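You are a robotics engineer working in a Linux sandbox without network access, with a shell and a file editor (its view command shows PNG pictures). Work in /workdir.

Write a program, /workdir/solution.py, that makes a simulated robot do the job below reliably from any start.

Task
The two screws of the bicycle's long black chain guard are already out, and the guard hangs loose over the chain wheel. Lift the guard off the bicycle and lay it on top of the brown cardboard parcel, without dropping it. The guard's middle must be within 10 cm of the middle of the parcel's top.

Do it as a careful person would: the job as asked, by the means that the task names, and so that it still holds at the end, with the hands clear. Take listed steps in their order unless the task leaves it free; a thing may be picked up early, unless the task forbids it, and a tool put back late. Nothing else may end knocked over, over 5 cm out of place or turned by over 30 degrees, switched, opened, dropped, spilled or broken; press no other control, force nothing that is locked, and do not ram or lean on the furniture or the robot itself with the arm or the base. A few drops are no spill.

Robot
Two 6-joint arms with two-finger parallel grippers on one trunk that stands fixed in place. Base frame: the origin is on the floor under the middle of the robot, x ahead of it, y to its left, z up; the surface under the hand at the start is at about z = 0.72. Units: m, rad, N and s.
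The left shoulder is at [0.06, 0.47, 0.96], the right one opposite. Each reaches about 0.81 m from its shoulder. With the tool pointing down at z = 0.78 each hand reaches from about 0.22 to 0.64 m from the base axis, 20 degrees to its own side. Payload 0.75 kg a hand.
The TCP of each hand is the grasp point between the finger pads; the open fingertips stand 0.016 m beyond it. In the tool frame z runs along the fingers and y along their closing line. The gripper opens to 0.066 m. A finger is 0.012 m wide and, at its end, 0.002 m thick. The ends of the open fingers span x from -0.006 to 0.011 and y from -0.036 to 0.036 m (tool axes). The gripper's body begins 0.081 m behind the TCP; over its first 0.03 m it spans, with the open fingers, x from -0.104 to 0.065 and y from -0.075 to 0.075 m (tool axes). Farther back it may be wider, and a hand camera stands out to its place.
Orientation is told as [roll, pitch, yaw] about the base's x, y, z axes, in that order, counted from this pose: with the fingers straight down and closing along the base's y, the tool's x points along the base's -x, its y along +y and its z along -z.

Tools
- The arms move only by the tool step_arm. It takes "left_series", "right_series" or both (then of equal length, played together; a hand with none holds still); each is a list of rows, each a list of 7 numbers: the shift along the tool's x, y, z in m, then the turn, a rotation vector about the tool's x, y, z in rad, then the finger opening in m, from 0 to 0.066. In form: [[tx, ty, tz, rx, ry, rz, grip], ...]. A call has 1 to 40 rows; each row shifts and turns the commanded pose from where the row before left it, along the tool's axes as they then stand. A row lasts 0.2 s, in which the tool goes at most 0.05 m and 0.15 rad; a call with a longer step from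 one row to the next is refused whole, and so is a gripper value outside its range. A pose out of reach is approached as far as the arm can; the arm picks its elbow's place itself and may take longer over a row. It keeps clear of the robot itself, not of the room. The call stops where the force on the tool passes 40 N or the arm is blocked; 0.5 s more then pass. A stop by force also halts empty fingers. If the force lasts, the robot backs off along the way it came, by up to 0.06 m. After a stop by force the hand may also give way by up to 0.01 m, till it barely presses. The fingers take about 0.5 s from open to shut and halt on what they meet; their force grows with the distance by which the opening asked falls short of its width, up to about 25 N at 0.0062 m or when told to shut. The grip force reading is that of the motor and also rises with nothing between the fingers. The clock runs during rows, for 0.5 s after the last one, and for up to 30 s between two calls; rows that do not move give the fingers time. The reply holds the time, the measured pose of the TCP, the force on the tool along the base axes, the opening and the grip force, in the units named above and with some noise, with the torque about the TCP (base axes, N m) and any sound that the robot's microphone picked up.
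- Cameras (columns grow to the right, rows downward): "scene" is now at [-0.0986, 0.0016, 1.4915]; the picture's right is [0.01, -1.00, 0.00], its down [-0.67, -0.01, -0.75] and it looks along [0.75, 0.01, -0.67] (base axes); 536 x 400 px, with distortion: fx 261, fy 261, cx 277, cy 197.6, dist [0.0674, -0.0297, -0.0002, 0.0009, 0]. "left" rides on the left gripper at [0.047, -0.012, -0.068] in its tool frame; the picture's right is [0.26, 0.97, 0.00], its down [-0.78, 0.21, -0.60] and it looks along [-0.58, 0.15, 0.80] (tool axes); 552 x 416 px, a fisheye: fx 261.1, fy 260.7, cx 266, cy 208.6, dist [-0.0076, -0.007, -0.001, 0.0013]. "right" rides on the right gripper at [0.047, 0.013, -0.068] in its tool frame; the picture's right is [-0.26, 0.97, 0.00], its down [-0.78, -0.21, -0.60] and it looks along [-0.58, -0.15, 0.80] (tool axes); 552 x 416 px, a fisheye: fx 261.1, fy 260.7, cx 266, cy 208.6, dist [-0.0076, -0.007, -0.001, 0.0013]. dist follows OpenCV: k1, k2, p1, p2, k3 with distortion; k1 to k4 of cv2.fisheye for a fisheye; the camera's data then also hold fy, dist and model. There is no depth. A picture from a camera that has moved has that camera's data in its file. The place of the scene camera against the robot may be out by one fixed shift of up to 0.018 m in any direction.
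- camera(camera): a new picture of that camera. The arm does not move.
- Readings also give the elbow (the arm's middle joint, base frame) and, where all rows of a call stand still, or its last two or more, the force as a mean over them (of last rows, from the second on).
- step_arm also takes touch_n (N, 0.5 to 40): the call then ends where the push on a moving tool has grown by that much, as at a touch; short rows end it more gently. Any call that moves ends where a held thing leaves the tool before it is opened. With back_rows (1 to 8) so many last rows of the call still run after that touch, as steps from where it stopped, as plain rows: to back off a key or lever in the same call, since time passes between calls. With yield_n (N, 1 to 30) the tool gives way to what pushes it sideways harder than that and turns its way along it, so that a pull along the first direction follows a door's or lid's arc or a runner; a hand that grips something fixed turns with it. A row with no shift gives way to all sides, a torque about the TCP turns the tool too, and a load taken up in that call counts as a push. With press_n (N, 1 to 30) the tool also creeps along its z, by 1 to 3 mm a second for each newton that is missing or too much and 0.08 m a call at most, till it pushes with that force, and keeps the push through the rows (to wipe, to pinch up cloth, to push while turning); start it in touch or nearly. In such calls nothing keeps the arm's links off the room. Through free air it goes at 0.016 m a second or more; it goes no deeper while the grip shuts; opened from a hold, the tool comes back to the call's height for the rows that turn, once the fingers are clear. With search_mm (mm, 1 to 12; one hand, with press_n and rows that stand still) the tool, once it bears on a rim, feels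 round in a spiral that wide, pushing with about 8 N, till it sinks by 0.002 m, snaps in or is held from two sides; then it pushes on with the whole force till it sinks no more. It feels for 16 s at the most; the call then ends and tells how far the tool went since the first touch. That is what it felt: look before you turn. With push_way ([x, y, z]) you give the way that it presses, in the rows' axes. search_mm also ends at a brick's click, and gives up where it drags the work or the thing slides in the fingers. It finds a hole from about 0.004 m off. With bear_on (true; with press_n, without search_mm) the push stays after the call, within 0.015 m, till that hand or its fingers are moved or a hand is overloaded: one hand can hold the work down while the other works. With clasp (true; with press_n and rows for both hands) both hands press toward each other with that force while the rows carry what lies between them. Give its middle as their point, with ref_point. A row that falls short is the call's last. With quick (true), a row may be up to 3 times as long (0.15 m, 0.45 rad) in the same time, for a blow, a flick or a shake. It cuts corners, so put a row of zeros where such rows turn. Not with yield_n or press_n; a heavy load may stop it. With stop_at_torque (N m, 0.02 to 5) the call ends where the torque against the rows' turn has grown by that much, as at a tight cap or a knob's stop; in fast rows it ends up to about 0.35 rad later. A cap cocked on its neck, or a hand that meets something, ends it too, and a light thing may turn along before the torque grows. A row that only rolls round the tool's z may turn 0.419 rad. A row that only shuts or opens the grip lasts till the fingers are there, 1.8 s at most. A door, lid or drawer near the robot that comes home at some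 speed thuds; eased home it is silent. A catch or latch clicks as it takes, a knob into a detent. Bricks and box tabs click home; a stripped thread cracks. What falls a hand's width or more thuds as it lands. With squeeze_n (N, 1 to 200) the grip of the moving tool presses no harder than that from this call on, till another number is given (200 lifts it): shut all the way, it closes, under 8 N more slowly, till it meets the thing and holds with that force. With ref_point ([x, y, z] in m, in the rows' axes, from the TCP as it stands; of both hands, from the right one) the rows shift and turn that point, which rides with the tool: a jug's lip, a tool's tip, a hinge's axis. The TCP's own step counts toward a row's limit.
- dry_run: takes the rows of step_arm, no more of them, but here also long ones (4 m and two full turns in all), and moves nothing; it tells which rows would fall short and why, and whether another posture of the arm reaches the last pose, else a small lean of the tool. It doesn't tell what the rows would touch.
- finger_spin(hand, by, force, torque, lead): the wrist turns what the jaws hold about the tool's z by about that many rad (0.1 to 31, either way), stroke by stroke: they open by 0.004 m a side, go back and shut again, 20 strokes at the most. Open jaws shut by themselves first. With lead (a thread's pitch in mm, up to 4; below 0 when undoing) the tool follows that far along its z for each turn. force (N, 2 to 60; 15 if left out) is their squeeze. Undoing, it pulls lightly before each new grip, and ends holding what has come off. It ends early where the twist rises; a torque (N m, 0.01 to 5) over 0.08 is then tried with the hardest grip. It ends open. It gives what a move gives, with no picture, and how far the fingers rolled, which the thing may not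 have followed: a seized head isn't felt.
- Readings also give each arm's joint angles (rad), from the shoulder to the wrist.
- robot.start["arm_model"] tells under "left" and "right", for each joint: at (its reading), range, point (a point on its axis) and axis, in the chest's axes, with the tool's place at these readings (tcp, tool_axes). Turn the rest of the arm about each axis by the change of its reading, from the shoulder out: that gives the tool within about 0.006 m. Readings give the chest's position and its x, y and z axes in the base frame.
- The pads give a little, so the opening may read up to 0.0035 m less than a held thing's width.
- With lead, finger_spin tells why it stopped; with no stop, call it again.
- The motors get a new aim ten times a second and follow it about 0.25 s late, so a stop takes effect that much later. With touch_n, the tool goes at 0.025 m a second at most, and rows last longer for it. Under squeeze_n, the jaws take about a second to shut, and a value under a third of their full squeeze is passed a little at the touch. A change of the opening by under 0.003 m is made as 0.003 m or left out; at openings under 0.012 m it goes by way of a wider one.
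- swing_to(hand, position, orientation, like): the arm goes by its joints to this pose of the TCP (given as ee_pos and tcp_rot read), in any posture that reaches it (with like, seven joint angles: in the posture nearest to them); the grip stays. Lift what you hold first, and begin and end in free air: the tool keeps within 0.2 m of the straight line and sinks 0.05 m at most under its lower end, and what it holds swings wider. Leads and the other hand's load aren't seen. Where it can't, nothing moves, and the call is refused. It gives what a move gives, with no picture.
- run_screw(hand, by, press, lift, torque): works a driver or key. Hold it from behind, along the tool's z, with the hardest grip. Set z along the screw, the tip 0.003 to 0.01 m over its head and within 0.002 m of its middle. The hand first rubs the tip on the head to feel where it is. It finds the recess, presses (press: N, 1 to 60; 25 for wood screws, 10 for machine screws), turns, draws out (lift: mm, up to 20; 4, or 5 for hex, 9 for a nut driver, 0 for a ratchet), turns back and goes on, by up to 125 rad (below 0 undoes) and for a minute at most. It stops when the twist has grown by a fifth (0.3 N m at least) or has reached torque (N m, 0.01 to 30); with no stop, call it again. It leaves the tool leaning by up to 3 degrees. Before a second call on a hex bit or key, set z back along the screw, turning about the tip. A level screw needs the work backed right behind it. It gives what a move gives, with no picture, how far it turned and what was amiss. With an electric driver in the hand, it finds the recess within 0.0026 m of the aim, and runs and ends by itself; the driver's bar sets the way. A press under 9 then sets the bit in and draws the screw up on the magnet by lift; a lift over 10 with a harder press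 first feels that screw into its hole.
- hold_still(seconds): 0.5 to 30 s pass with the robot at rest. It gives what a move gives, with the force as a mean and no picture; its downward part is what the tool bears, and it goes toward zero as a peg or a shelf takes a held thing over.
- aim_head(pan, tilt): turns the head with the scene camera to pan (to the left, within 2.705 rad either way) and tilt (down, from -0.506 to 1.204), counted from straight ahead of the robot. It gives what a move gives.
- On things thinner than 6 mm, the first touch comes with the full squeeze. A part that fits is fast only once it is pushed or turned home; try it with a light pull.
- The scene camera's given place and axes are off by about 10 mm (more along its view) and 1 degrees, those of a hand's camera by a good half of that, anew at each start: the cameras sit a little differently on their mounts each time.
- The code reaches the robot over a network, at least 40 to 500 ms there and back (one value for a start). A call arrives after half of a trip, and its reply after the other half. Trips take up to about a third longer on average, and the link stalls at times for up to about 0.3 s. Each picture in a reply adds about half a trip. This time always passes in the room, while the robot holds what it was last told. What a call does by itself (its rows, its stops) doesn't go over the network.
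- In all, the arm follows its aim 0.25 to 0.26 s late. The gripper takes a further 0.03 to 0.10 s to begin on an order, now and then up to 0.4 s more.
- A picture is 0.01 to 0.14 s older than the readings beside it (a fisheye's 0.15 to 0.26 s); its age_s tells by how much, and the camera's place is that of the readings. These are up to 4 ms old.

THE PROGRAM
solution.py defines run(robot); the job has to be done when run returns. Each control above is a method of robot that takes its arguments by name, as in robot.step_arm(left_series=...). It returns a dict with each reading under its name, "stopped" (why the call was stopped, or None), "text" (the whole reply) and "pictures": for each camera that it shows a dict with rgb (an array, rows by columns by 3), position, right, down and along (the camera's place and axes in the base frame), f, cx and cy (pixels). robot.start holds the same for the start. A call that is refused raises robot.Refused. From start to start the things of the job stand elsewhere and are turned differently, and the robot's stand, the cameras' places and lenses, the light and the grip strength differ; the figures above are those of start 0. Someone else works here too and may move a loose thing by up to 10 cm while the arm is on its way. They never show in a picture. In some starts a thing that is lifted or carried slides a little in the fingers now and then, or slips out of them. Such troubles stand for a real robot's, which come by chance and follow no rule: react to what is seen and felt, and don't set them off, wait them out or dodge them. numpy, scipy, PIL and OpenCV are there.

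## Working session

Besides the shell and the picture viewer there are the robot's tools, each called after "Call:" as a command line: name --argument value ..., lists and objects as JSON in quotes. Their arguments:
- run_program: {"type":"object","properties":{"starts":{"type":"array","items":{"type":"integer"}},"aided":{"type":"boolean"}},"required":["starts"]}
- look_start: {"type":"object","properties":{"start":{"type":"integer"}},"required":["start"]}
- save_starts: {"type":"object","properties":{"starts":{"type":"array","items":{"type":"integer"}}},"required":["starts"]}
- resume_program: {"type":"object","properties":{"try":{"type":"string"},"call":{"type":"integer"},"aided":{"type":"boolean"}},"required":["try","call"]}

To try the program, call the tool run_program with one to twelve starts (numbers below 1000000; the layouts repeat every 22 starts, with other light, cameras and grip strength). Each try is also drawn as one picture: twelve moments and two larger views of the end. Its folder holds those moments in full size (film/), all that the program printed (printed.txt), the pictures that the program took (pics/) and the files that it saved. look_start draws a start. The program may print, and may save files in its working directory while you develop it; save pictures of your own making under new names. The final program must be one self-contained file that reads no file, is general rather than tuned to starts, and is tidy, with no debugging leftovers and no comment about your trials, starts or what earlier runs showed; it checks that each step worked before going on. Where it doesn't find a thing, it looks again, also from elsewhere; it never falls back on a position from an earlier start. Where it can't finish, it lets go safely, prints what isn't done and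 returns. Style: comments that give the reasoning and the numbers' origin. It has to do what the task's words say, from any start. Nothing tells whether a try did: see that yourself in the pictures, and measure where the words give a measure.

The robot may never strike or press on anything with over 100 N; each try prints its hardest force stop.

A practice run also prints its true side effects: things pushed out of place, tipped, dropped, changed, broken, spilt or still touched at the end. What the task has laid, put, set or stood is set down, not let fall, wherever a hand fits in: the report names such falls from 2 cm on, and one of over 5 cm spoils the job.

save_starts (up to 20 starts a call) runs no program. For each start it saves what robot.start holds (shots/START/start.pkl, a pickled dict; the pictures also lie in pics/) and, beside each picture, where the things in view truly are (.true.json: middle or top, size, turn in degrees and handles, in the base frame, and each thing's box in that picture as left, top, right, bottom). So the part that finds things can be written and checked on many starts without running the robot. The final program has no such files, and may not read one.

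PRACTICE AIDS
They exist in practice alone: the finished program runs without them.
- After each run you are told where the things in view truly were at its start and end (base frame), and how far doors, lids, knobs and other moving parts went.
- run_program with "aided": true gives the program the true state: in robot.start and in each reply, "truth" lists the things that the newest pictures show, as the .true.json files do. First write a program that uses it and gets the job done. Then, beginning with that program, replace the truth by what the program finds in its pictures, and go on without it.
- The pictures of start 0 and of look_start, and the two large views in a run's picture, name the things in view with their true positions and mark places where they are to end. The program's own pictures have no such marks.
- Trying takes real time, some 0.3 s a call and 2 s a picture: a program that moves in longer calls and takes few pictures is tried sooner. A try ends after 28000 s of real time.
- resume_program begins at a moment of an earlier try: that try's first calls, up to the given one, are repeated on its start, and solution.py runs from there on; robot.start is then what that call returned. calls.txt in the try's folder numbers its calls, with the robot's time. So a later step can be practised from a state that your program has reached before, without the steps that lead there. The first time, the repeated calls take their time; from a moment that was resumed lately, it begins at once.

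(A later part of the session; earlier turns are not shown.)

```bash
cd /workdir/dev; cat p8_job.py
```

```text
# ---------------------------------------------------------------- the job

class Job:
    """What is known of the scene, and the steps that change it."""

    HEAD = np.array([-0.1, 0, 1.49])
    # How far a pose may be out (m, rad): as the head sees it, and as a hand camera last did.
    ROUGH, FINE = [0.018] * 3 + [0.05] * 3, [0.003] * 3 + [0.01] * 3

    # Room to leave on the way (m): the first covers the cameras' and the arm's 15 mm each.
    MARGINS = 0.033, 0.022, 0.012

    def __init__(self, robot):
        self.robot = robot
        self.hands = [Hand(robot, side) for side in HANDS]
        self.bicycle = self.parcel = self.guard = None
        self.crank = Bicycle.PEDAL
        self.holder = self.family = self.held = None    # who has the guard, how, and its pose there
        self.before = None                              # a picture with the guard still hanging
        self.offset = np.zeros(3)                       # the head camera's error, once it is known

    def other(self, hand):
        return self.hands[hand is self.hands[0]]

    def load(self, hand):
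        balls = hand.arm.gripper(hand.width)
        return np.vstack([balls, GUARD.balls(self.held)]) if hand is self.holder else balls

    def bulk(self, hand):
        return np.column_stack(hand.arm.balls(hand.q, self.load(hand)))

    def room(self, hand=None, parcel=True):
        """The obstacles for a hand; with no hand, only those that stay where they are."""
        balls = [BICYCLE.balls(self.bicycle, self.crank)]
        if hand:
            balls += [self.bulk(self.other(hand))] + ([] if self.holder else [GUARD.balls(self.guard)])
        return Room(np.vstack(balls), [PARCEL.box(self.parcel)] if parcel else [])

    def hangs(self):
        """Whether the guard is upright at the chain wheel."""
        there = inverse(self.bicycle @ Bicycle.HANGING) @ self.guard
        return not self.holder and np.linalg.norm(there[:3, 3]) < 0.08 and there[1, 1] > 0.8

    def laid(self):
        """Whether the guard lies on the parcel; 8 of the 10 cm allowed leave room for error."""
        there, eye = inverse(self.parcel) @ self.guard, apply(inverse(self.parcel), self.HEAD)
        # The head is least sure of distance, so the middle is taken 1 cm above the top instead.
        middle = eye + (there[:3, 3] - eye) * (0.01 - eye[2]) / (there[2, 3] - eye[2])
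        return np.linalg.norm(middle[:2]) < 0.08 and abs(there[2, 3]) < 0.045 and abs(there[2, 2]) > 0.8

    # ---- looking

    def overview(self, towards=None):
        """A head-camera picture with the robot itself masked."""
        if towards is not None:
            x, y, z = towards - self.HEAD
            self.robot.aim_head(pan=float(np.arctan2(y, x)), tilt=float(min(np.arctan2(-z, np.hypot(x, y)), 1.1)))
        view = View(self.robot.camera(camera="scene")["pictures"]["scene"])
        view.place = shifted(view.place, self.offset)
        for hand in self.hands:
            view.hide_balls(self.bulk(hand) + [0, 0, 0, 0.015])
        view.hide(np.array([[x, y, 0.9] for x in (0.02, 0.17) for y in np.linspace(-0.58, 0.58, 9)]), 3)
        return view

    def close_view(self, hand):
        view = hand.look()
        other = self.other(hand)
        view.hide_balls(np.column_stack(other.arm.balls(other.q, other.arm.gripper(other.width))) + [0, 0, 0, 0.004])
        return view

    def bicycle_moved(self, view):
        """Looks for the bicycle. Returns whether it is not where it was."""
        seen = find_bicycle(view, self.bicycle)
        if seen is self.bicycle:
            return False
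        # No hand can be inside it, so the head errs at least by the shift that leaves both clear.
        errors = standing(*[np.linspace(-0.048, 0.048, 25)] * 2, [0])[:, None, :3, 3]
        balls = np.vstack([self.bulk(hand) for hand in self.hands])
        gaps = (Room(BICYCLE.balls(seen)).gap(balls[:, :3] - errors) - balls[:, 3]).min(1)
        error = errors[(np.linalg.norm(errors[:, 0], axis=1) + 10 * np.maximum(-0.004 - gaps, 0)).argmin(), 0]
        self.offset, view.place, seen = self.offset + error, shifted(view.place, error), shifted(seen, error)
        if self.guard is not None and self.hangs():
            self.guard = seen @ Bicycle.HANGING
        self.bicycle, self.before = seen, None
        return True

    def survey(self):
        """Finds the bicycle, the parcel and the loose guard, turning the head if need be."""
        parcel, found = None, []
        first = None if self.guard is None else self.guard[:3, 3]
        for towards in (first, [0.55, 0, 0.9], [0.45, -0.4, 0.9], [0.45, 0.4, 0.9]):
            view = self.overview(None if towards is None else np.array(towards))
            self.bicycle_moved(view)
            parcel = find_parcel(view) if parcel is None else parcel
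            if self.bicycle is not None and parcel is not None:
                found.append((*find_guard(view, self.bicycle, parcel, self.guard, self.before), view))
                if found[-1][0] > 1.38:
                    break
        score, guard, view = max(found, key=lambda find: find[0], default=(0, None, None))
        if score < 1.15:
            raise Setback("the bicycle, the parcel or the guard is not to be seen")
        self.parcel, self.guard = parcel, guard
        if not self.hangs():        # a falling guard can turn the crank
            view.hide_balls(GUARD.balls(guard) + [0, 0, 0, 0.015])
            self.crank = find_crank(view, self.bicycle, self.crank)
        else:
            self.before = view
        DBG.survey(self, view, score)

    def sight(self, hand, doubt, pivot):
        """Corrects the guard's pose by a hand-camera picture. Returns how far it was out."""
        view, hangs = self.close_view(hand), self.hangs()
        if hangs:
            seen, support = align(view, LIT_GUARD, self.guard, doubt, pivot)
        else:
            seen, support = align_turned(view, GUARD, self.guard, doubt, pivot, X)
        DBG.fit('see', hand, view, seen, support, 'lit' if hangs else 'guard')
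        if support < (0.5 if doubt is self.FINE else 0.6):
            return np.inf
        error, self.guard = apply(seen, pivot) - apply(self.guard, pivot), seen
        if hangs:       # the hand's measure is good to millimetres, the head's to centimetres
            self.offset, self.before.place = self.offset + error, shifted(self.before.place, error)
            self.bicycle = shifted(self.bicycle, apply(seen, pivot) - apply(self.bicycle @ Bicycle.HANGING, pivot))
        return np.linalg.norm(error)

    def check_hold(self):
        """Measures where the guard sits in the fingers."""
        hand = self.holder
        view = self.close_view(hand)
        self.guard = hand.tool @ self.held
        if not hand.holds:
            self.holder = None
            raise Setback("the guard has left the hand")
        # It can slide along the pads and swing about the closing line, but hardly otherwise.
        pivot, line = inverse(self.held)[:3, 3], np.abs(self.held[1, :3])
        doubt = np.r_[0.005 - 0.003 * line, 0.035 + 0.08 * line]
        seen, support = align_turned(view, HELD_GUARD, self.guard, doubt, pivot, self.held[1, :3])
        DBG.fit('hold', hand, view, seen, support)
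        if support > 0.55:
            self.guard, self.held = seen, inverse(hand.tool) @ seen

    # ---- moving

    def expect(self, stopped):
        if stopped:
            raise Setback("the arm stopped: " + stopped)

    def route(self, hand, joints):
        """A way round the obstacles to these joint angles, and paces that suit its width."""
        arm, room, load = hand.arm, self.room(hand), self.load(hand)
        for margin in () if np.isnan(joints).any() else self.MARGINS:
            way = find_way(arm, room, load, hand.q, joints, margin)
            if way is not None:
                most = Hand.STEADY if hand is self.holder else Hand.FAST
                return way[1:], np.interp(room.clearance(arm, way[1:], load), [0.015, 0.05], [Hand.SLOW, most])
        raise Setback("there is no free way for the arm")

    def travel(self, hand, joints, watchful=False):
        """Takes a hand to these joint angles; if watchful, with an eye on the bicycle."""
        for attempt in range(4):
            start, (way, paces) = hand.tool, self.route(hand, joints)
            for leg in np.array_split(np.arange(len(way)), min(3, len(way)) if watchful else 1):
                stopped = hand.follow(way[leg], 1.5 * Hand.SLOW if attempt else paces[leg])
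                if watchful and self.bicycle_moved(self.overview()):
                    raise Setback("the bicycle has been moved")
                if stopped:
                    break
            if not hand.dragged(stopped, start, attempt):
                break
        self.expect(stopped)

    def withdraw(self, hand):
        """Opens an empty hand, draws it back along its fingers and takes it out of the way."""
        if np.abs(hand.q - hand.home).max() > 0.1:
            if hand.opening == 0:
                hand.grip(self.family.opening)
            room, load = self.room(hand), self.load(hand)
            if room.clearance(hand.arm, hand.q, load) < 0.02:
                hand.slide(backed(hand.tool, 0.07), 2 * Hand.SLOW)
            costs = tight(room.clearance(hand.arm, Arm.RESTS, load), 0, 0.06)
            hand.home = Arm.RESTS[(costs + np.abs(Arm.RESTS[:, :2] - [0, -0.34]).sum(1) / 4).argmin()]
            self.travel(hand, hand.home)

    def grasp(self, hand, family, number, doubt):
        """Closes in on the guard under the hand camera's eye and takes hold of it."""
        tool, (first, *later) = family.tools[number], family.looks[:, number]
        hand.grip(Hand.OPEN)        # so that the fingers hide least of the guard
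        self.travel(hand, hand.arm.solve(self.guard @ first), watchful=not self.holder)
        for _ in range(4):
            out = self.sight(hand, doubt, tool[:3, 3])
            if out < 0.012:
                break
            doubt = doubt if np.isinf(out) else np.multiply(doubt, 0.5)
            self.expect(hand.settle(backed(self.guard @ first, 0.02 * np.isinf(out))))
        else:
            raise Setback("the guard is not where the hand expected it")
        hand.opening = family.opening
        for look in later:
            self.expect(hand.settle(self.guard @ look))
            # Only beside the chain wheel is it so tight that each of these looks has to succeed.
            if self.sight(hand, self.FINE, tool[:3, 3]) > 0.012 and family is EDGE:
                raise Setback("the guard is not where the hand expected it")
        self.expect(hand.settle(self.guard @ tool))
        DBG.step(self, hand, self.guard @ tool, 'in ')
        self.family = family
        hand.grip(0, 15 if self.hangs() else 200)
        DBG.say('shut', hand.width)
        if not family.widths[0] < hand.width < family.widths[1]:
            raise Setback("the fingers missed the guard")
        self.holder, self.held = hand, family.held[number]

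    def place(self, hand, family, held, width, start, haste=1):
        """The best way to lay the guard down from the posture `start`: (cost, tool pose)."""
        joints, costs = rate_places(hand.arm, self.room(parcel=False), self.parcel, family, held, width)
        costs = costs + haste * effort(start, joints)
        if not np.isfinite(costs).any():
            return np.inf, None
        return costs.min(), hand.arm.links(joints[costs.argmin()])[0]

    def relay(self, hand):
        """What it costs this hand to pass the guard on and have the other one lay it down."""
        other = self.other(hand)
        return 1.8 + self.place(other, BELLY, BELLY.held[BELLY.costs.argmin()], 0.003, other.q)[0]

    def parcel_moved(self):
        """Looks at the parcel again. Returns whether it is not where it was."""
        view = self.overview(self.parcel[:3, 3])
        seen = find_parcel(view)
        DBG.fit('parcel', None, view, seen if seen is not None else self.parcel, seen is not None, 'parcel')
        if seen is None:
            return False
        moved, self.parcel = np.linalg.norm(seen[:2, 3] - self.parcel[:2, 3]) > 0.025, seen
        return moved

    # ---- the steps

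    def pick(self):
        """Takes the guard with the hand that does it best, the way to the parcel counted in."""
        options, hangs, room = [], self.hangs(), self.room()
        out = unhooking(self.guard, self.bicycle) if hangs else [0.03 * Z]
        relays = {hand: self.relay(hand) for hand in self.hands}
        for hand, family in product(self.hands, [EDGE] if hangs else [FLANGE, BELLY]):
            tools = self.guard @ family.tools
            joints = hand.arm.solve(tools)
            stages = np.stack([*self.guard @ family.looks, tools, *(shifted(tools, by) for by in out)])
            costs = family.costs + 0.5 * effort(hand.q, joints) + rate_way_in(hand.arm, self.room(hand), stages, -0.008, 0.02)
            if not hangs:       # the fingertips need room too; the head's centimetre is allowed for
                tips = room.gap(apply(tools, [[0.003, side * family.opening / 2, 0.017] for side in (1, -1)]))
                costs += tight(tips.min(1) + max(TABLE - apply(self.guard, GUARD.body)[:, 2].min(), 0), -0.008, 0.005)
            # Grasps that differ in posture are weighed for as long as one could still win.
            while costs.min() + 0.5 < min((option[0] for option in options), default=np.inf):
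                number = costs.argmin()
                later, _ = self.place(hand, family, family.held[number], 0.03, joints[number])
                options.append((costs[number] + 0.5 * min(later, relays[hand], 20), hand, family, number))
                costs[np.abs(joints - joints[number]).max(1) < 0.25] = np.inf
        if not options:
            raise Setback("no hand can get at the guard")
        _, hand, family, number = min(options, key=lambda option: option[0])
        DBG.say('pick', hand.side, 'EFB'[[EDGE, FLANGE, BELLY].index(family)], number, np.round([o[0] for o in options], 1))
        self.grasp(hand, family, number, self.ROUGH)
        if hangs:
            self.unhook(hand)
        else:
            self.lift(hand)

    def lift(self, hand):
        """Raises a guard that was lying: straight up, or aslant where that gains room."""
        self.expect(hand.slide(shifted(hand.tool, 0.03 * Z), Hand.SLOW))
        goals = shifted(hand.tool, [[x, y, 0.03] for x, y in product((0, -0.06, 0.06), repeat=2)])
        gaps = self.room(hand).clearance(hand.arm, hand.arm.solve(goals), self.load(hand))
        self.expect(hand.slide(goals[np.minimum(gaps, 0.035).argmax()], 2 * Hand.SLOW))

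    def unhook(self, hand):
        """Lifts the guard off the bicycle."""
        grasped = hand.tool
        raised, *way = shifted(grasped, unhooking(self.guard, self.bicycle))
        stopped = hand.settle(raised, 0.008)      # in the light grip it pivots about its nose
        DBG.step(self, hand, raised, stopped)
        hand.grip(0)
        for more in np.outer([0, 0.008, 0.016], self.bicycle[:3, 0] + Z):
            for goal in way:
                stopped = hand.slide(shifted(goal, more), Hand.SLOW)
                DBG.step(self, hand, shifted(goal, more), stopped)
            # Held by the bicycle it sits askew in the fingers; once free, they shut to its 30 mm.
            if not stopped and hand.width < 0.034:
                return
        for goal in raised, grasped:
            hand.slide(goal, Hand.SLOW)
        self.holder = None
        raise Setback("the guard did not come free")

    def hand_over(self):
        """Passes the guard in mid-air to the other hand, which takes it by the belly."""
        giver, taker, family = self.holder, self.other(self.holder), self.family
        cost, joints, number = best_meeting(giver, taker, self.room(), self.bicycle, self.held)
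        if np.isinf(cost):
            raise Setback("the hands cannot meet")
        DBG.say('meet', round(cost, 1), number, np.round(giver.arm.links(joints)[0] @ self.held, 2)[:3].T.tolist())
        self.travel(giver, joints)
        self.check_hold()
        # Each hand is up to 6 degrees and 25 mm from where it is read.
        self.grasp(taker, BELLY, number, [0.02] * 3 + [0.11] * 3)
        giver.grip(family.opening)
        self.expect(giver.slide(backed(giver.tool, 0.07), 2 * Hand.SLOW))
        self.check_hold()
        self.withdraw(giver)

    def carry(self):
        """Brings the guard over the parcel; the other hand takes over if it does that far better."""
        hand = self.holder
        cost, goal = self.place(hand, self.family, self.held, hand.width, hand.q)
        DBG.say('cost', round(cost, 1))
        if self.family is not BELLY and cost > self.relay(hand):
            self.hand_over()
            return self.carry()
        if goal is None:
            raise Setback("the parcel is out of reach")
        DBG.place(self, goal, cost)
        self.travel(hand, hand.arm.solve(shifted(goal, HOVER * Z)))

    def lay(self):
        """Carries the guard over the parcel, sets it down and slips the fingers out."""
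        self.check_hold()
        self.parcel_moved()
        for _ in range(3):
            self.carry()
            if not self.parcel_moved():
                break
        hand = self.holder
        self.check_hold()
        cost, goal = self.place(hand, self.family, self.held, hand.width, hand.q, haste=4)
        if goal is None:
            raise Setback("the parcel is out of reach")
        DBG.place(self, goal, cost)
        self.travel(hand, hand.arm.solve(shifted(goal, 0.04 * Z)))
        self.expect(hand.settle(shifted(goal, 0.025 * Z)))
        stopped = hand.slide(shifted(goal, -0.004 * Z), Hand.SLOW)
        DBG.step(self, hand, goal, stopped)
        self.let_go(hand)

    def let_go(self, hand):
        """Slips the fingers out; the hand rises only when the guard has stayed behind."""
        self.guard, self.holder, hand.opening = hand.tool @ self.held, None, self.family.release
        opened, tipped, clear = leaving(hand.tool, self.family, hand.width)
        out = clear[:3, 3] - tipped[:3, 3]
        hand.slide(opened, Hand.SLOW)
        for lower in (0, 0.004, 0.008, 0.012):
            stopped = hand.slide(shifted(tipped, -lower * Z), Hand.SLOW)
            DBG.step(self, hand, tipped, stopped)
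            stopped = hand.slide(shifted(hand.tool, out), Hand.SLOW)
            DBG.step(self, hand, clear, stopped)
            view = self.close_view(hand)
            seen, support = align(view, HELD_GUARD, shifted(self.guard, out),
                                  [0.008] * 3 + [0.12, 0.06, 0.06], inverse(self.held)[:3, 3])
            pads = apply(hand.tool, list(product([0.003], [-hand.width / 2, hand.width / 2], [-0.01, 0, 0.01])))
            DBG.fit('left', hand, view, seen, support)
            DBG.say('gap', round(cKDTree(apply(seen, GUARD.sheet[:, 0])).query(pads)[0].min(), 3))
            if support < 0.6 or cKDTree(apply(seen, GUARD.sheet[:, 0])).query(pads)[0].min() > 0.009:
                break
        hand.slide(shifted(hand.tool, 0.08 * Z), Hand.STEADY)
        DBG.step(self, hand, hand.tool, None)

    def advance(self):
        """One round from whatever state things are in. Returns whether the job is done."""
        if self.bicycle is not None:
            self.bicycle_moved(self.overview())
        for hand in self.hands:
            if hand is not self.holder:
                self.withdraw(hand)
        if not self.holder:
            self.survey()
            if self.laid():
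                return True
            self.pick()
        self.lay()
        return False

    def give_up(self):
        """Lowers a guard that is still held until it meets something, lets go and draws back."""
        hand, self.holder = self.holder, None
        if hand:
            hand.send(shifted(hand.aim, -np.outer(np.arange(0, hand.tool[2, 3] - TABLE, 0.01), Z)), touch_n=15)
            self.guard = hand.tool @ self.held
        for hand in self.hands:
            self.withdraw(hand)


def run(robot):
    job = Job(robot)
    for _ in range(DBG.ROUNDS):
        try:
            if job.advance():
                print("The guard lies on the parcel.")
                return
        except (Setback, robot.Refused) as why:
            print("Setback:", why)
            DBG.say("SETBACK", why)
    try:
        job.give_up()
    except (Setback, robot.Refused) as why:
        print("A hand stays where it is:", why)
    print("Not done: the guard was not seen lying on the parcel.")
```

```bash
cd /workdir/dev; cat p7_plan.py; cat dbgrun.py
```

```text
# ---------------------------------------------------------------- choosing grasps and places

def fingers_at(tip, way, line):
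    """Both tool poses whose fingers end at `tip`, point this way and close along this line."""
    # The middle of the fingers' ends lies at x = 0.003, z = 0.017 in the tool frame.
    return [pose(axes(way, side * np.asarray(line)), tip) @ pose(position=[-0.003, 0, -0.017])
            for side in (1, -1)]


class Grasps:
    """A family of grasps in the guard's frame. Rows: cost, tools before and after closing."""

    def __init__(self, openings, widths, rolls, side, looks, rows):
        self.opening, self.release = openings           # going in and going out
        self.widths = widths                            # the fingers' range once they hold
        self.rolls = np.radians(rolls)                  # at which it lays the guard down
        costs, before, after = zip(*rows)
        self.costs, self.tools = np.repeat(costs, len(before[0])), np.concatenate(before)
        self.held = inverse(np.concatenate(after))
        # On its way in the tool stops to look, (aside, back) by so much: seen from one side of the
        # closing line, the part between the fingers is not edge on.
        line = self.tools[:, :3, 1] * np.sign(self.tools[:, :3, 1] @ side)[:, None]
        self.looks = np.stack([backed(shifted(self.tools, aside * line), back) for aside, back in looks])


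def edge_grasps():
    """One finger on the face and one on the flange's rim, from the flange's side.

    On the bicycle the only room for the inner finger is at x = 0.04, between the chain stay
    and the chain wheel, and only with the hand tilted well off the chain. The camera has to
    look towards the nose: the plain tail does not show where along the guard the hand is.
    """
    rows = []
    for tilt in np.radians([22, 25, 29, 33]):
        for lean in np.radians(np.arange(-60, 41, 4)):
            square = np.array([np.sin(lean), -np.cos(lean), 0])
            way = np.cos(tilt) * square - np.sin(tilt) * Z
            line = -np.cos(tilt) * Z - np.sin(tilt) * np.minimum(square, 0)
            # The inner finger passes the rim at 7 mm and reaches 17 mm beyond it.
            depth = 0.017 / np.cos(lean) ** 0.3
            tip = [0.04, Guard.TOP, Guard.RIM] + axes(way, line) @ [0, -0.022, depth]
            rows.append((((tilt - 0.44) / 0.15) ** 2 + ((lean - 0.2) / 0.8) ** 2, fingers_at(tip, way, line)[:1],
                         fingers_at([0.04, Guard.TOP, 0] + depth * square, square, -Z)[:1]))
    return Grasps((0.058, 0.066), (0.024, 0.053), [25, 30, 35, 40], Z, [(0.06, 0.1), (0, 0.055), (0, 0.022)], rows)


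def flange_grasps():
    """The flange pinched from the hollow side, 20 of its 30 mm deep."""
    rows = []
    for x in np.arange(-0.02, 0.08, 0.015):
        for lean in np.radians(np.arange(-48, 49, 12)):
            tools = fingers_at([x, Guard.TOP - 0.001, Guard.RIM + 0.02], [np.tan(lean), 0, 1], Y)
            rows.append((((x - Guard.WEIGHT[0]) / 0.05) ** 2 + (lean / 0.9) ** 2, tools, tools))
    return Grasps((0.034, 0.034), (0.0012, 0.008), [180], Y, [(0.045, 0.11), (0, 0.04)], rows)


def belly_grasps():
    """The plate pinched from its free edge, opposite a hand with the edge grasp.

    In mid-air the fingers go on square and 27 mm deep. Face up on the counter the plate is only
    30 mm above it: the hand has to dip 38 degrees, and gets 20 mm between its fingers.
    """
    rows, edge = [], np.array([Guard.WEIGHT[0], -0.013, Guard.FACE])
    for dip, depth, aside in ((0, 0.027, 0), (np.radians(38), 0.02, 0.006)):
        dipped = pose(about(X, -dip), edge) @ pose(position=aside * Z - edge)
        for lean in np.radians(np.arange(-40, 41, 10)):
            tools = fingers_at(edge + depth * Y, [np.tan(lean), 1, 0], Z)[:1]
            rows.append(((lean / 0.7) ** 2 + dip, dipped @ tools, tools))
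    return Grasps((0.04, 0.04), (0.0012, 0.02), [210, 220, 230], Z, [(0.1, 0.1), (0.025, 0.05)], rows)


EDGE, FLANGE, BELLY = edge_grasps(), flange_grasps(), belly_grasps()
HOVER = 0.06                        # from here the hand camera sees guard and parcel together


def tight(gap, least, ample):
    """A cost for clearance: none from `ample` on, 2 at `least`, and endless below that."""
    return np.where(gap < least, np.inf, 2 * np.clip((ample - gap) / (ample - least), 0, 1) ** 2)


def effort(start, joints):
    """A cost for the way between two postures."""
    return 0.2 * np.nan_to_num(np.abs(joints - start).sum(-1), nan=np.inf)


def unhooking(guard, bicycle):
    """Shifts of the hand that take the guard off the bicycle, counted from the grasp.

    The plate hangs behind the crank arm, and pulled outward it would only turn the crank: so
    it rises in its own plane first. The front bracket holds the nose down until the guard has
    slid some 15 mm forward.
    """
    ahead, up, away = bicycle[:3, 0], unit(Z - guard[2, 2] * guard[:3, 2]), -bicycle[:3, 1]
    steps = [[3, 32, -2], [11, 44, 2], [15, 57, 8], [16, 68, 14], [16, 68, 35], [16, 68, 60]]
    return np.array(steps) / 1000 @ [ahead, up, away]


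def rate_way_in(arm, room, stages, least, ample):
    """The cost of going through these stages (a stack of tool poses each) without a stumble."""
    q = arm.solve(stages)
    smooth = np.abs(np.diff(q, axis=0)).max((0, -1)) < 0.9
    q[:, ~smooth] = np.nan
    return 2 * arm.strain(q).max(0) + tight(room.clearance(arm, q, Arm.BODY).min(0), least, ample)


def resting_poses(family, held, opening):
    """Poses of the guard, in the parcel's frame, at which it or a finger just meets the top.

    Face down it lies flat. Face up it rests like a roof on rim and belly, 22 degrees aslant;
    a hand at the flange needs more slant, for its rail to clear the box. The cost is mainly
    the distance from the middle, and how far the guard still has to sink when it is let go.
    """
    fingers = apply(inverse(held), np.vstack(Fingers(opening).hulls()))
    points, spots, poses, costs = np.vstack([GUARD.body, fingers]), np.arange(-0.06, 0.061, 0.02), [], []
    for roll in family.rolls:
        T = standing(spots, spots, np.radians(np.arange(0, 360, 12)), pose(about(X, roll)))
        at = apply(T, points)
        T[:, 2, 3] = -np.where((np.abs(at[..., :2]) < Parcel.HALF).all(-1), at[..., 2], 1).min(1)
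        # Let go, it turns flat about the flange's corner or, face up, slides 2 cm off the finger.
        corner, by = ([0, Guard.TOP, Guard.FACE], Guard.TOP) if roll > np.pi / 2 else ([0, 0, 0], 0.02)
        weight, middle = apply(T, Guard.WEIGHT), apply(T, corner) - by * unit(T[:, :3, 1] * [1, 1, 0])
        off = np.linalg.norm(middle[:, :2], axis=1)
        good = (off < 0.061) & (np.abs(weight) < [*Parcel.HALF - 0.04, 0.032]).all(1)
        poses.append(T[good])
        costs.append(((off / 0.04) ** 2 + (weight[:, 2] / 0.025) ** 2 + 0.5 * T[:, 1, 0] ** 2)[good])
    return np.concatenate(poses), np.concatenate(costs)


def leaving(tool, family, width):
    """Three tool poses on the way out from a guard that has been laid down: open, half, clear.

    Held from the side, the guard lies on the lower pad, which would drag it along. So that finger
    stays put while the other opens; then it tips up steeply and sinks to the box, so that the
    guard's edge slides off it, and draws away. The rim clings harder than the belly does.
    """
    if family is FLANGE:
        return np.stack([tool, backed(tool, 0.02), backed(tool, 0.05)])
    steep, out = (np.radians(63), 0.026) if family is EDGE else (np.radians(50), 0.035)
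    up = tool[..., :3, 1] * np.sign(tool[..., 2:3, 1])
    tip = apply(tool, np.array([0.003, 0, 0.017])) - width / 2 * up
    opened = shifted(tool, (family.release - width) / 2 * up)
    R = turn(unit(np.cross(Z, up)) * (steep - np.arccos(up[..., 2:])))
    sunk = tip * [1, 1, 0] + (TABLE + Parcel.HEIGHT - 0.005) * Z
    tipped = pose(R, sunk - (R @ tip[..., None])[..., 0]) @ opened
    return np.stack([opened, tipped, shifted(tipped, 0.004 * Z - out * unit(up * [1, 1, 0]))])


def rate_places(arm, room, parcel, family, held, opening):
    """Joint angles that lay the guard on the parcel, and their costs. The room lacks the parcel."""
    poses, costs = resting_poses(family, held, opening)
    tools = parcel @ poses @ inverse(held)
    q = arm.solve(np.concatenate([[shifted(tools, HOVER * Z), tools], leaving(tools, family, opening)]))
    body = (box_gap(apply(tools, Arm.BODY[:, :3]), *PARCEL.box(parcel)) - Arm.BODY[:, 3]).min(1)
    costs = costs + 2 * arm.strain(q).max(0) + tight(body, 0, 0.015)
    good = np.isfinite(costs) & (np.abs(np.diff(q, axis=0)).max((0, 2)) < 0.9)
    gap = np.minimum(room.clearance(arm, q[:2, good], np.vstack([Arm.BODY, GUARD.balls(held)])).min(0),
                     room.clearance(arm, q[-1, good], Arm.BODY))
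    return q[1, good], costs[good] + tight(gap, 0.01, 0.05)


def best_meeting(giver, taker, room, bicycle, held):
    """Where to pass the guard in mid-air: (cost, the giver's joints, the taker's grasp)."""
    chance, count = np.random.default_rng(0), 12000
    guards = pose(Rotation.random(count, chance).as_matrix(),
                  chance.uniform([0.25, -0.25, 1.0], [0.5, 0.25, 1.35], (count, 3)))
    tools = guards @ inverse(held)
    q = giver.arm.solve(np.stack([tools, backed(tools, 0.07)]))
    # Over the counter, which ends some 0.4 m from the bicycle, rather than over the floor.
    outside = np.maximum(-apply(inverse(bicycle), guards[:, :3, 3])[:, 1] - 0.27, 0)
    costs = 2 * giver.arm.strain(q).max(0) + effort(giver.q, q[0]) + (outside / 0.1) ** 2
    good = np.argsort(costs)[:600]
    gap = room.clearance(giver.arm, q[0, good], np.vstack([Arm.BODY, GUARD.balls(held)]))
    square = np.abs(BELLY.tools[:, 2, 2]) < 0.01
    stages = guards[good, None] @ np.stack([*BELLY.looks, BELLY.tools])[:, None, square]
    costs = ((costs[good] + tight(gap, 0.035, 0.08))[:, None] + BELLY.costs[square]
             + effort(taker.q, taker.arm.solve(stages[-1])) + rate_way_in(taker.arm, room, stages, 0.035, 0.08))
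    best, number = np.unravel_index(costs.argmin(), costs.shape)
    return costs.min(), q[0, good[best]], number
import pickle
def note(*a):
    with open('dbg.txt','a') as f: print(*a,file=f)
class DBG:
    LOG=[];ROUNDS=4
    @staticmethod
    def survey(job,v,score):
        DBG.LOG.append(('survey',v.lens,v.place,v.usable,job.guard,'guard'));pickle.dump(DBG.LOG,open('log.pkl','wb'))
        note(f'[{len(DBG.LOG)-1}] survey',np.round(1000*job.guard[:3,3]).astype(int),np.round(1000*job.parcel[:2,3]).astype(int),f's{score:.2f} z{job.guard[2,2]:.2f} cr{np.degrees(job.crank):.0f}')
    @staticmethod
    def say(*a): note(*[str(x)[:110] for x in a])
    @staticmethod
    def fit(tag,hand,v,N,s,m='guard'):
        DBG.LOG.append((tag,v.lens,v.place,v.usable,N,m));pickle.dump(DBG.LOG,open('log.pkl','wb'))
        o=f'[{len(DBG.LOG)-1}] {tag} {s:.2f}'
        if m!='parcel' and hand:
            I=inverse(hand.tool)@N;T=inverse(I)
            o+=f' '+','.join(f'{1000*x:.0f}' for x in T[:3,3])+(' z'+','.join(f'{100*x:.0f}' for x in T[:3,2]) if tag=='hold' else '')
        else: o+=f' {np.round(N[:3,3],3)} tilt{np.degrees(np.arccos(min(N[2,2],1))):.0f}'
        note(o)
    @staticmethod
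    def place(job,T,c):
        g=inverse(job.parcel)@T@job.held;note(f'place c{c:.1f} at{np.round(1000*g[:3,3]).astype(int)} roll{np.degrees(np.arccos(np.clip(g[2,2],-1,1))):.0f} yaw{np.degrees(np.arctan2(g[1,0],g[0,0])):.0f}')
    @staticmethod
    def truth(job):
        if 'truth' in job.robot.start:
            g={t['name']:t for t in job.robot.camera(camera='scene')['truth']}.get('chain guard',{});note('   truth',g.get('centre'),g.get('yaw'),g.get('tilt'),g.get('foot_top_z'))
    @staticmethod
    def variant(V):
        import os,re
        k=int(re.findall(r'start(\d+)',os.getcwd())[-1])//22;return V[k%len(V)]
    @staticmethod
    def step(job,hand,goal,stopped):
        o=f" {stopped[:60] if stopped else ''}{np.round(1000*(hand.tool[:3,3]-goal[:3,3])).astype(int)} {np.round(np.degrees(turn_of(hand.tool[:3,:3]@goal[:3,:3].T))).astype(int)} w{hand.width*1000:.0f}"
        if 'truth' in job.robot.start:
            t={t['name']:t for t in job.robot.camera(camera='scene')['truth']};g=t.get('chain guard')
            if g: o+=f" {np.round(1000*np.array(g['centre'])).astype(int)} {g['yaw']:.0f} {g['tilt']} {g['foot_top_z']} cr{t.get('pedal crank',{}).get('now')}"
        note(o)
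    @staticmethod
    def way(arm,room,load,path,band,spare,margin):
        f=lambda p:'/'.join(f'{1000*x:.0f}' for x in np.percentile(room.clearance(arm,p,load),[0,15,50]))
        if margin<.03 or spare<-.005: note(f'way m{margin} {f(path)} -> {f(band)} sp{1000*spare:.0f}')
_send=Hand.send
def _s(self,aims,**o):
    r=_send(self,aims,**o);e=np.linalg.norm(self.tool[:3,3]-aims[-1][:3,3])
    if r or e>.06:
        t=self.reply['text'];f=self.reply[self.side+'_contact_force']
        note(f"  ! t{self.reply['t']:.0f} n{len(aims)} {(r or '')[11:17]}{' F' if r and 'force' in r else (r or '')[28:60]} e{1000*e:.0f} p{np.round(1000*self.tool[:3,3]).astype(int)} q{np.round(self.q,2).tolist()} f{np.round(f).astype(int)}",)
    return r
Hand.send=_s
class Counting:
    def __init__(s,r): s.r=r;s.n=0;s.start=r.start;s.Refused=r.Refused
    def __getattr__(s,k):
        def f(**a):
            s.n+=1;return getattr(s.r,k)(**a)
        return f
SNAPS=[];JOB=[]
def snap(tag):
    j=JOB[0];F=[EDGE,FLANGE,BELLY,None]
    SNAPS.append(dict(tag=tag,call=j.robot.n,hands=[{k:getattr(h,k) for k in 'aim opening home bias slack mount stated'.split()} for h in j.hands],
        job={k:getattr(j,k) for k in 'bicycle parcel guard crank held offset'.split()},family=F.index(j.family),holder=j.hands.index(j.holder) if j.holder else None,
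        before=j.before and (j.before.lens,j.before.place,j.before.usable),args=ARGS[:]))
    pickle.dump(SNAPS,open('snaps.pkl','wb'));note(f'#{j.robot.n} {tag}')
ARGS=[]
def _wrap(cls,name,when=lambda *a,**k:True):
    f=getattr(cls,name)
    def g(self,*a,**k):
        if name=='grasp': ARGS[:]=[self.hands.index(a[0]),[EDGE,FLANGE,BELLY].index(a[1]),a[2]]
        elif when(*a,**k): snap(name)
        return f(self,*a,**k)
    setattr(cls,name,g)
_wrap(Hand,'grip',lambda o,s=200:o==0 and s<100);_wrap(Job,'hand_over');_wrap(Job,'lay');_wrap(Job,'grasp')
_init=Job.__init__
def _i(self,robot): JOB[:]=[self];_init(self,Counting(robot))
Job.__init__=_i
def restore(robot,run,call):
    s=[s for s in pickle.load(open(f'/workdir/runs/{run}/snaps.pkl','rb')) if s['call']==call][0];F=[EDGE,FLANGE,BELLY,None]
    j=Job.__new__(Job);JOB[:]=[j];j.robot=Counting(robot);j.hands=[];rep=robot.hold_still(seconds=.5) if 'left_ee_pos' not in robot.start else robot.start
    for side,d in zip(HANDS,s['hands']):
        h=Hand.__new__(Hand);h.robot,h.side,h.arm=j.robot,side,Arm(side);h.__dict__.update(d);h.read(rep);j.hands.append(h)
    j.__dict__.update(s['job']);j.family=F[s['family']];j.holder=None if s['holder'] is None else j.hands[s['holder']];j.before=None
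    if s['before']: j.before=View(s['before'][0]);j.before.place,j.before.usable=s['before'][1:]
    a=s['args'];return j,(a and (j.hands[a[0]],F[a[1]],a[2]))
```

```bash
cd /workdir/dev; cat p2_view.py p3_models.py
```

```text
# ---------------------------------------------------------------- pictures

BINS = 16                                   # directions of an edge's bright side


class View:
    """One picture, its lens, and maps of its edges."""

    def __init__(self, picture):
        self.lens, self.fisheye = picture, picture.get("model") == "fisheye"
        frame = np.column_stack([picture["right"], picture["down"], picture["along"]])
        self.place = pose(Rotation.from_matrix(frame).as_matrix(), picture["position"])
        rgb = np.asarray(picture["rgb"], np.float32)
        self.height, self.width = rgb.shape[:2]
        self.usable = np.zeros(rgb.shape[:2], np.uint8)
        self.usable[2:-2, 2:-2] = 1
        if self.fisheye:                        # its picture is black beyond 285 px
            v, u = np.indices(rgb.shape[:2])
            self.usable[np.hypot(u - picture["cx"], v - picture["cy"]) > 278] = 0
        # The counter is white marble, so the brightest tenth gives exposure and colour cast.
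        grey = rgb.mean(2)
        white = rgb[grey >= np.percentile(grey[self.usable > 0], 90)].mean(0)
        self.colour = cv2.GaussianBlur(rgb / (white + 1), (0, 0), 1.0)
        self.grey = self.colour.mean(2)
        # Cardboard: red exceeds blue by 0.11 to 0.17 of the sum, and green lies half way.
        red, green, blue = np.moveaxis(self.colour, -1, 0)
        warmth = (red - blue) / (3 * self.grey + 0.05)
        self.cardboard = (np.clip((warmth - 0.05) / 0.04, 0, 1) * (self.grey > 0.24)
                          * (np.abs(green - 0.55 * red - 0.45 * blue) < 0.27 * (red - blue)))
        # Gold on black: a spot, under 30 px wide, that is warmer than all around it.
        spots = cv2.morphologyEx(cv2.GaussianBlur(red - blue, (0, 0), 2), cv2.MORPH_TOPHAT, np.ones((31, 31)))
        self.gold = cv2.GaussianBlur(np.clip(spots / 0.06, 0, 1), (0, 0), 3)
        # The root lifts the weak edges between black parts.
        lifted = np.sqrt(self.grey + 0.01)
        self.slope = [cv2.Sobel(lifted, cv2.CV_32F, *d, scale=1 / 8) for d in ((1, 0), (0, 1))]
        self.fields = {}

    @property
    def eye(self):
        return self.place[:3, 3]

    def project(self, points):
        """Pixels of base-frame points; what the lens cannot see lands far outside."""
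        k = self.lens["dist"]
        x, y, z = np.moveaxis((points - self.eye) @ self.place[:3, :3], -1, 0)
        if self.fisheye:
            r = np.hypot(x, y) + 1e-9
            angle = np.minimum(np.arctan2(r, z), 1.5)
            a2 = angle * angle
            gain = angle * (1 + a2 * (k[0] + a2 * (k[1] + a2 * (k[2] + a2 * k[3])))) / r
            u, v = x * gain, y * gain
        else:
            z = np.maximum(z, 1e-3)
            x, y = x / z, y / z
            r2 = np.minimum(x * x + y * y, 2.5)     # the polynomial folds back farther out
            gain = 1 + r2 * (k[0] + r2 * (k[1] + r2 * k[4]))
            u = x * gain + 2 * k[2] * x * y + k[3] * (r2 + 2 * x * x)
            v = y * gain + 2 * k[3] * x * y + k[2] * (r2 + 2 * y * y)
        return np.stack([self.lens["f"] * u + self.lens["cx"],
                         self.lens["fy"] * v + self.lens["cy"]], -1)

    def rays(self, pixels):
        """Base-frame directions of pixels."""
        lens = self.lens
        K = np.array([[lens["f"], 0, lens["cx"]], [0, lens["fy"], lens["cy"]], [0, 0, 1]])
        model = cv2.fisheye if self.fisheye else cv2
        flat = model.undistortPoints(np.asarray(pixels, float).reshape(-1, 1, 2), K,
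                                     np.asarray(lens["dist"], float))[:, 0]
        return unit(np.column_stack([flat, np.ones(len(flat))])) @ self.place[:3, :3].T

    def cell(self, pixels):
        """Row and column of pixels; those outside fall on the unusable border."""
        return (np.clip(pixels[..., 1] + 0.5, 0, self.height - 1).astype(int),
                np.clip(pixels[..., 0] + 0.5, 0, self.width - 1).astype(int))

    def sees(self, points):
        return self.usable[self.cell(self.project(points))] > 0

    def bright(self, points):
        """The share of points that lie on something too bright to be black paint."""
        cells = self.cell(self.project(points))
        return (np.clip((self.grey[cells] - 0.45) * 5, 0, 1) * self.usable[cells]).mean(-1)

    def hide_balls(self, balls):
        """Marks balls, given as rows (x, y, z, radius), as blocking the view."""
        for ball, at in zip(balls, self.project(balls[:, :3])):
            x, y, z = (ball[:3] - self.eye) @ self.place[:3, :3]
            if z > 0 and np.abs(at).max() < 2000:
                size = self.lens["f"] * ball[3] / np.linalg.norm([x, y, z])
                cv2.circle(self.usable, tuple(map(int, at)), int(size), 0, -1)
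        self.fields = {}

    def hide(self, points, margin):
        """Marks the hull of these points, widened by margin (px), as blocking the view."""
        hull = cv2.convexHull(np.clip(self.project(points), -3000, 3000).astype(np.int32))
        cv2.fillConvexPoly(self.usable, hull, 0)
        cv2.polylines(self.usable, [hull], True, 0, 2 * margin)
        self.fields = {}

    def field(self, spread):
        """Per direction: how well an edge within about `spread` px supports an outline."""
        if not self.fields:
            gx, gy = self.slope
            size = np.hypot(gx, gy) + 1e-9
            v, u = np.indices(size.shape, np.float32)
            crest = np.ones(size.shape, bool)
            for side in (1, -1):
                crest &= size >= cv2.remap(size, u + side * gx / size, v + side * gy / size,
                                           cv2.INTER_LINEAR)
            # Saturating at a step of some 4 % of white makes faint and strong edges count alike.
            strength = crest * self.usable * size ** 2 / (size ** 2 + 0.014 ** 2)
            bearing = np.arctan2(gy, gx)
            lobes = np.array([strength * np.exp(12 * (np.cos(bearing - b * 2 * np.pi / BINS) - 1))
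                              for b in range(BINS)], np.float32)
            # The background is mostly, but not always, the brighter side.
            self.fields[0] = lobes + 0.6 * np.roll(lobes, BINS // 2, 0)
        if spread not in self.fields:
            lobes = np.array([cv2.GaussianBlur(m, (0, 0), spread) for m in self.fields[0]])
            lobes = np.minimum(lobes * spread * 2.5, 1)
            lobes -= 0.7 * lobes.mean(0)            # clutter fits every direction, so none
            lobes[:, self.usable == 0] = 0.15       # hidden parts speak neither for nor against
            self.fields[spread] = lobes
        return self.fields[spread]


def edge_strip(corners, outward, step):
    """Rows (point, direction, outward direction) along an edge of a model."""
    points, ahead = along(corners, step)
    out = outward(points, ahead) if callable(outward) else np.broadcast_to(outward, points.shape)
    return np.stack([points, ahead, out], 1)


def outline(view, edges, T):
    """Pixels, outward normals and pixels per metre of model edges at one pose or a stack."""
    at = view.project(apply(T, edges[:, 0]))
    ahead = view.project(apply(T, edges[:, 0] + 1e-3 * edges[:, 1])) - at
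    out = view.project(apply(T, edges[:, 0] + 1e-3 * edges[:, 2])) - at
    normal = unit(ahead[..., ::-1] * [1, -1])
    normal *= np.where((normal * out).sum(-1, keepdims=True) < 0, -1, 1)
    return at, normal, 1e3 * np.linalg.norm(ahead, axis=-1)


def bin_of(normal):
    return np.round(np.arctan2(normal[..., 1], normal[..., 0]) * BINS / 2 / np.pi).astype(int) % BINS


def thinned(view, edges, T, count):
    """At most `count` edge points in sight, spread evenly over the picture."""
    at, _, scale = outline(view, edges, T)
    run = np.cumsum(scale * view.usable[view.cell(at)])
    if run[-1] <= 0:
        return edges[:0]
    return edges[np.unique(np.searchsorted(run, (np.arange(count) + 0.5) * run[-1] / count))]


def leverage(view, edges, T, pivot):
    """Outline, and how many pixels each point moves outward per unit of each step of T."""
    at, normal, _ = outline(view, edges, T)
    moved = view.project(apply(nudged(T, 1e-4 * np.eye(6), pivot), edges[:, 0]))
    return at, normal, ((moved - at) * normal).sum(-1).T / 1e-4


def nearest_edges(view, at, normal, reach):
    """Offset (px) along each normal of the best edge within reach, and its weight."""
    offsets = np.arange(-reach - 1, reach + 1.01, 0.5)
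    tangent = normal[:, ::-1] * [1, -1]
    grid = (at[:, None, None] + offsets[:, None, None] * normal[:, None, None]
            + np.arange(-2, 3)[:, None] * tangent[:, None, None])
    gx, gy = (map_coordinates(s, [grid[..., 1], grid[..., 0]], order=1).mean(2) for s in view.slope)
    across = gx * normal[:, :1] + gy * normal[:, 1:]
    size = np.abs(across)
    before, peak, after = size[:, :-2], size[:, 1:-1], size[:, 2:]
    weight = (peak ** 2 / (peak ** 2 + 0.01 ** 2) * (peak >= before) * (peak >= after)
              * (peak / (np.hypot(gx, gy)[:, 1:-1] + 1e-9)) ** 8
              * np.where(across[:, 1:-1] > 0, 1, 0.7) * np.exp(-(offsets[1:-1] / reach) ** 2))
    best = np.arange(len(at)), weight.argmax(1)
    fine = 0.25 * (after - before)[best] / ((2 * peak - before - after)[best] + 1e-9)
    return offsets[1:-1][best[1]] + np.clip(fine, -0.25, 0.25), weight[best] * view.usable[view.cell(at)]


def align(view, model, T, doubt, pivot=np.zeros(3), spreads=(8, 5, 3, 2), swarm=2500):
    """Moves a model from about T until its outline lies on the picture's edges.

    `doubt` holds the standard deviations of T (shift, turn about pivot; own axes). A swarm
    of poses is narrowed on ever sharper edge maps, which gets past the bicycle's many false
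    edges; least squares then gives the last fraction of a pixel. Returns the pose and the
    share of the outline that edges bear out.
    """
    doubt, pivot = np.asarray(doubt, float), np.asarray(pivot, float)
    prior = np.diag(doubt ** -2.0)
    chance = np.random.default_rng(0)
    steps = chance.normal(size=(3 * swarm, 6)) * doubt
    steps[0] = 0
    best = steps[0]
    for spread in np.repeat(spreads, 2):
        now = nudged(T, best, pivot)
        edges = thinned(view, model.edges(apply(inverse(now), view.eye)), now, 110)
        if len(edges) < 12:
            return T, 0.0
        _, normal, lever = leverage(view, edges, now, pivot)
        poses = nudged(T, steps, pivot)
        cells = view.cell(view.project(apply(poses, edges[:, 0])))
        merit = view.field(spread)[(bin_of(normal), *cells)].mean(1)
        merit -= model.misfit(view, poses) + 0.004 * ((steps / doubt) ** 2).sum(1)
        leaders = steps[np.argsort(-merit)[:swarm // 40]]
        best = leaders[0]
        # Offspring scatter such that their outlines move by about the present spread.
        scatter = np.linalg.inv(lever.T @ lever / len(lever) / (0.4 * spread) ** 2 + 4 * prior)
        steps = np.vstack([leaders, np.repeat(leaders, 40, 0)
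                           + chance.normal(size=(40 * len(leaders), 6)) @ np.linalg.cholesky(scatter).T])
    for reach in (4, 3, 3, 2, 2, 2):
        now = nudged(T, best, pivot)
        edges = thinned(view, model.edges(apply(inverse(now), view.eye)), now, 250)
        if len(edges) < 12:
            return T, 0.0
        at, normal, lever = leverage(view, edges, now, pivot)
        offset, weight = nearest_edges(view, at, normal, reach)
        # Neighbouring points err together, so each counts as if it were 3 px uncertain.
        trust = lever.T * weight / (1 + (2 * offset / reach) ** 2) / 3.0 ** 2
        best = best + np.linalg.solve(trust @ lever + prior, trust @ offset - prior @ best)
    # A short piece of outline fits almost anywhere; the guard's is 180 px or more from the head
    # and 420 px or more from a hand.
    length = 6 * len(np.unique(np.round(at / 6), axis=0)) / (420 if view.fisheye else 180)
    return nudged(T, best, pivot), np.mean((weight > 0.25) & (np.abs(offset) < 1.5)) * min(length, 1)


def align_turned(view, model, T, doubt, pivot, axis):
    """Like align, for a thing that may also have swung far about an axis (its own frame)."""
    seen, support = align(view, model, T, doubt, pivot)
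    if support > 0.7:
        return seen, support
    fits = [align(view, model, nudged(T, np.r_[0, 0, 0, angle * axis], pivot), 2 * np.asarray(doubt), pivot, swarm=800)
            for angle in np.arange(-0.9, 1, 0.3)]
    other = max(fits, key=lambda fit: fit[1])
    return other if other[1] > support + 0.1 else (seen, support)


# ---------------------------------------------------------------- shapes

class Fingers:
    """The fingertips' outline as the hand camera sees it, in the tool frame."""

    def __init__(self, opening):
        self.opening = opening

    def side(self, sign, points):
        return (np.asarray(points) + [0, self.opening / 2, 0]) * [1, sign, 1]

    def edges(self, eye):
        # Measured in hand-camera pictures: the back of a finger, its end, the edge of its pad.
        lines = (([[0.0085, 0.0022, 0.0174], [0.0162, 0.0177, -0.02]], X + Y),
                 ([[0.0085, 0, 0.0174], [-0.001, 0, 0.0174]], Z),
                 ([[-0.001, 0, 0.0174], [-0.0214, 0.0054, -0.04]], -X - Y))
        return np.concatenate([edge_strip(self.side(s, line), out * [1, s, 1], 0.001)
                               for s in (1, -1) for line, out in lines])

    def hulls(self):
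        """Point sets whose hulls cover the fingers: a wedge and a root for each."""
        wedge = [[0.0085, 0, 0.0174], [-0.001, 0, 0.0174], [0.0085, 0.0022, 0.0174],
                 [0.018, 0.002, -0.026], [0.018, 0.021, -0.026], [-0.017, 0.004, -0.026]]
        root = [[x, y, z] for x in (-0.028, 0.025) for y in (0.007, 0.029) for z in (-0.06, -0.1)]
        root = wedge[3:] + root + [[0.025, y, -0.035] for y in (0.007, 0.029)]
        return [self.side(s, part) for s in (1, -1) for part in (wedge, root)]

    def misfit(self, view, poses):
        return 0.0


class Guard:
    """The chain guard: a flat plate shaped like a hockey stick, with a flange along its top.

    Its frame lies in the middle of its 0.498 x 0.111 x 0.031 m box: x to the curved nose,
    y to the flange, z out of the lettered face. The outline was measured in close pictures.
    """

    FACE, RIM, TOP, ROUND = 0.0155, -0.0145, 0.0555, 0.005
    WEIGHT = np.array([0.025, 0.026, 0.01])     # the centroid of plate and flange
    BACK = np.array([[-0.249, 0.044], [-0.248, 0.05], [-0.2424, 0.0555], [0.138, 0.0555]]
                    + [[0.138 + 0.111 * np.sin(a), -0.0555 + 0.111 * np.cos(a)]
                       for a in np.radians(np.arange(10, 91, 10))])
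    BELLY = np.array([[0.249, -0.0555], [0.2166, -0.0555], [0.2056, -0.035], [0.19, -0.018],
                      [0.166, -0.0016], [0.145, 0.005], [0.124, 0.006], [0.108, -0.003],
                      [0.094, -0.0204], [0, -0.01], [-0.1, 0.0053], [-0.18, 0.023],
                      [-0.243, 0.0373], [-0.249, 0.044]])

    LOGO = np.array([0.084, 0.0215, FACE])      # a gold hexagon, 22 x 16 mm, beside the lettering

    def __init__(self, lit=False, dark=True):
        """`lit`: it hangs upright, so the glossy flange is much brighter than the face.

        `dark`: it looks black, which it does not at the glancing view of the hand that holds it.
        """
        self.lit, self.dark = lit, dark

        def left_of(points, ahead):
            return np.cross(Z, ahead)

        def at(line, z):
            return np.column_stack([line, np.full(len(line), z)])

        self.bend = edge_strip(at(self.BACK, self.FACE - self.ROUND), left_of, 0.002)
        self.bend[:, 0] -= self.ROUND * self.bend[:, 2]         # the axis of the rounded corner
        self.sheet = np.concatenate([
            edge_strip(at(self.BACK, self.RIM), -Z, 0.002),
            edge_strip(at(self.BELLY, self.FACE), left_of, 0.002)] + [
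            edge_strip([[*end, self.RIM], [*end, self.FACE - self.ROUND]], -Y, 0.002)
            for end in self.BACK[[0, -1]]])
        sixths = np.radians(np.arange(0, 361, 60))
        hexagon = self.LOGO[:2] + np.column_stack([0.011 * np.cos(sixths), 0.009 * np.sin(sixths)])
        self.print = np.concatenate([edge_strip(at(line, self.FACE), left_of, 0.001) for line in (
            hexagon, [[0.066, 0.029], [-0.006, 0.029]], [[0.007, 0.0135], [0.054, 0.0135]])])
        self.plate = np.vstack([self.BACK, self.BELLY]).astype(np.float32)
        spine = self.bend[5::12]
        self.inside = np.vstack([spine[:, 0] - 0.004 * spine[:, 2] + self.ROUND * Z,
                                 spine[4:, 0] - 0.024 * spine[4:, 2] + self.ROUND * Z])
        self.body = np.vstack([self.sheet[::5, 0], self.bend[::5, 0], self.inside])

    def balls(self, T):
        """Rows (x, y, z, radius) that cover the guard at T."""
        points = apply(T, self.body[::3])
        return np.column_stack([points, np.full(len(points), 0.005)])

    def covered(self, points, eye):
        """Which points the guard's own plate or flange hides from the eye."""
        sight = unit(eye - points)
        run = (self.FACE - points[:, 2]) / sight[:, 2]
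        hidden = np.array([r > 0.004 and cv2.pointPolygonTest(self.plate, tuple(p), False) > 0
                           for r, p in zip(run, points[:, :2] + run[:, None] * sight[:, :2])])
        legs, gap = np.diff(self.BACK, axis=0), self.BACK[:-1] - points[:, None, :2]
        cross = sight[:, :1] * legs[:, 1] - sight[:, 1:2] * legs[:, 0] + 1e-12
        run = (gap[..., 0] * legs[:, 1] - gap[..., 1] * legs[:, 0]) / cross
        share = (gap[..., 0] * sight[:, 1:2] - gap[..., 1] * sight[:, :1]) / cross
        depth = points[:, 2:] + run * sight[:, 2:]
        return hidden | ((run > 0.004) & (share >= 0) & (share <= 1)
                         & (depth > self.RIM) & (depth < self.FACE - self.ROUND)).any(1)

    def edges(self, eye):
        """The edges in sight; the rounded corner counts where it is the silhouette, or lit."""
        centre, ahead, out = np.moveaxis(self.bend, 1, 0)
        sight = eye - centre
        graze = unit(np.cross(ahead, sight))
        graze *= np.sign((graze * (out + Z)).sum(1, keepdims=True))
        flange, face = (sight * out).sum(1) > self.ROUND, eye[2] > self.FACE
        edges = [self.sheet, np.stack([centre + self.ROUND * graze, ahead, graze], 1)[flange != face]]
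        for i in np.flatnonzero(np.diff(flange[10:])) + 10:     # where the flange curves out of sight
            top = centre[i] + self.ROUND * out[i]
            edges.append(edge_strip([top, [*top[:2], self.RIM]], out[i], 0.002))
        if self.lit and face:
            edges.append(np.stack([centre + self.ROUND * unit(out + Z), ahead, out - Z], 1)[flange])
        if self.lit and unit(eye - self.LOGO)[2] > 0.2:
            edges.append(self.print)
        edges = np.concatenate(edges)
        return edges[~self.covered(edges[:, 0], eye)]

    def misfit(self, view, poses):
        cost = view.bright(apply(poses, self.inside)) * self.dark
        if self.lit and unit(apply(inverse(poses[0]), view.eye) - self.LOGO)[2] > 0.2:
            cost -= 0.2 * view.gold[view.cell(view.project(apply(poses, self.LOGO)))]
        return cost
```

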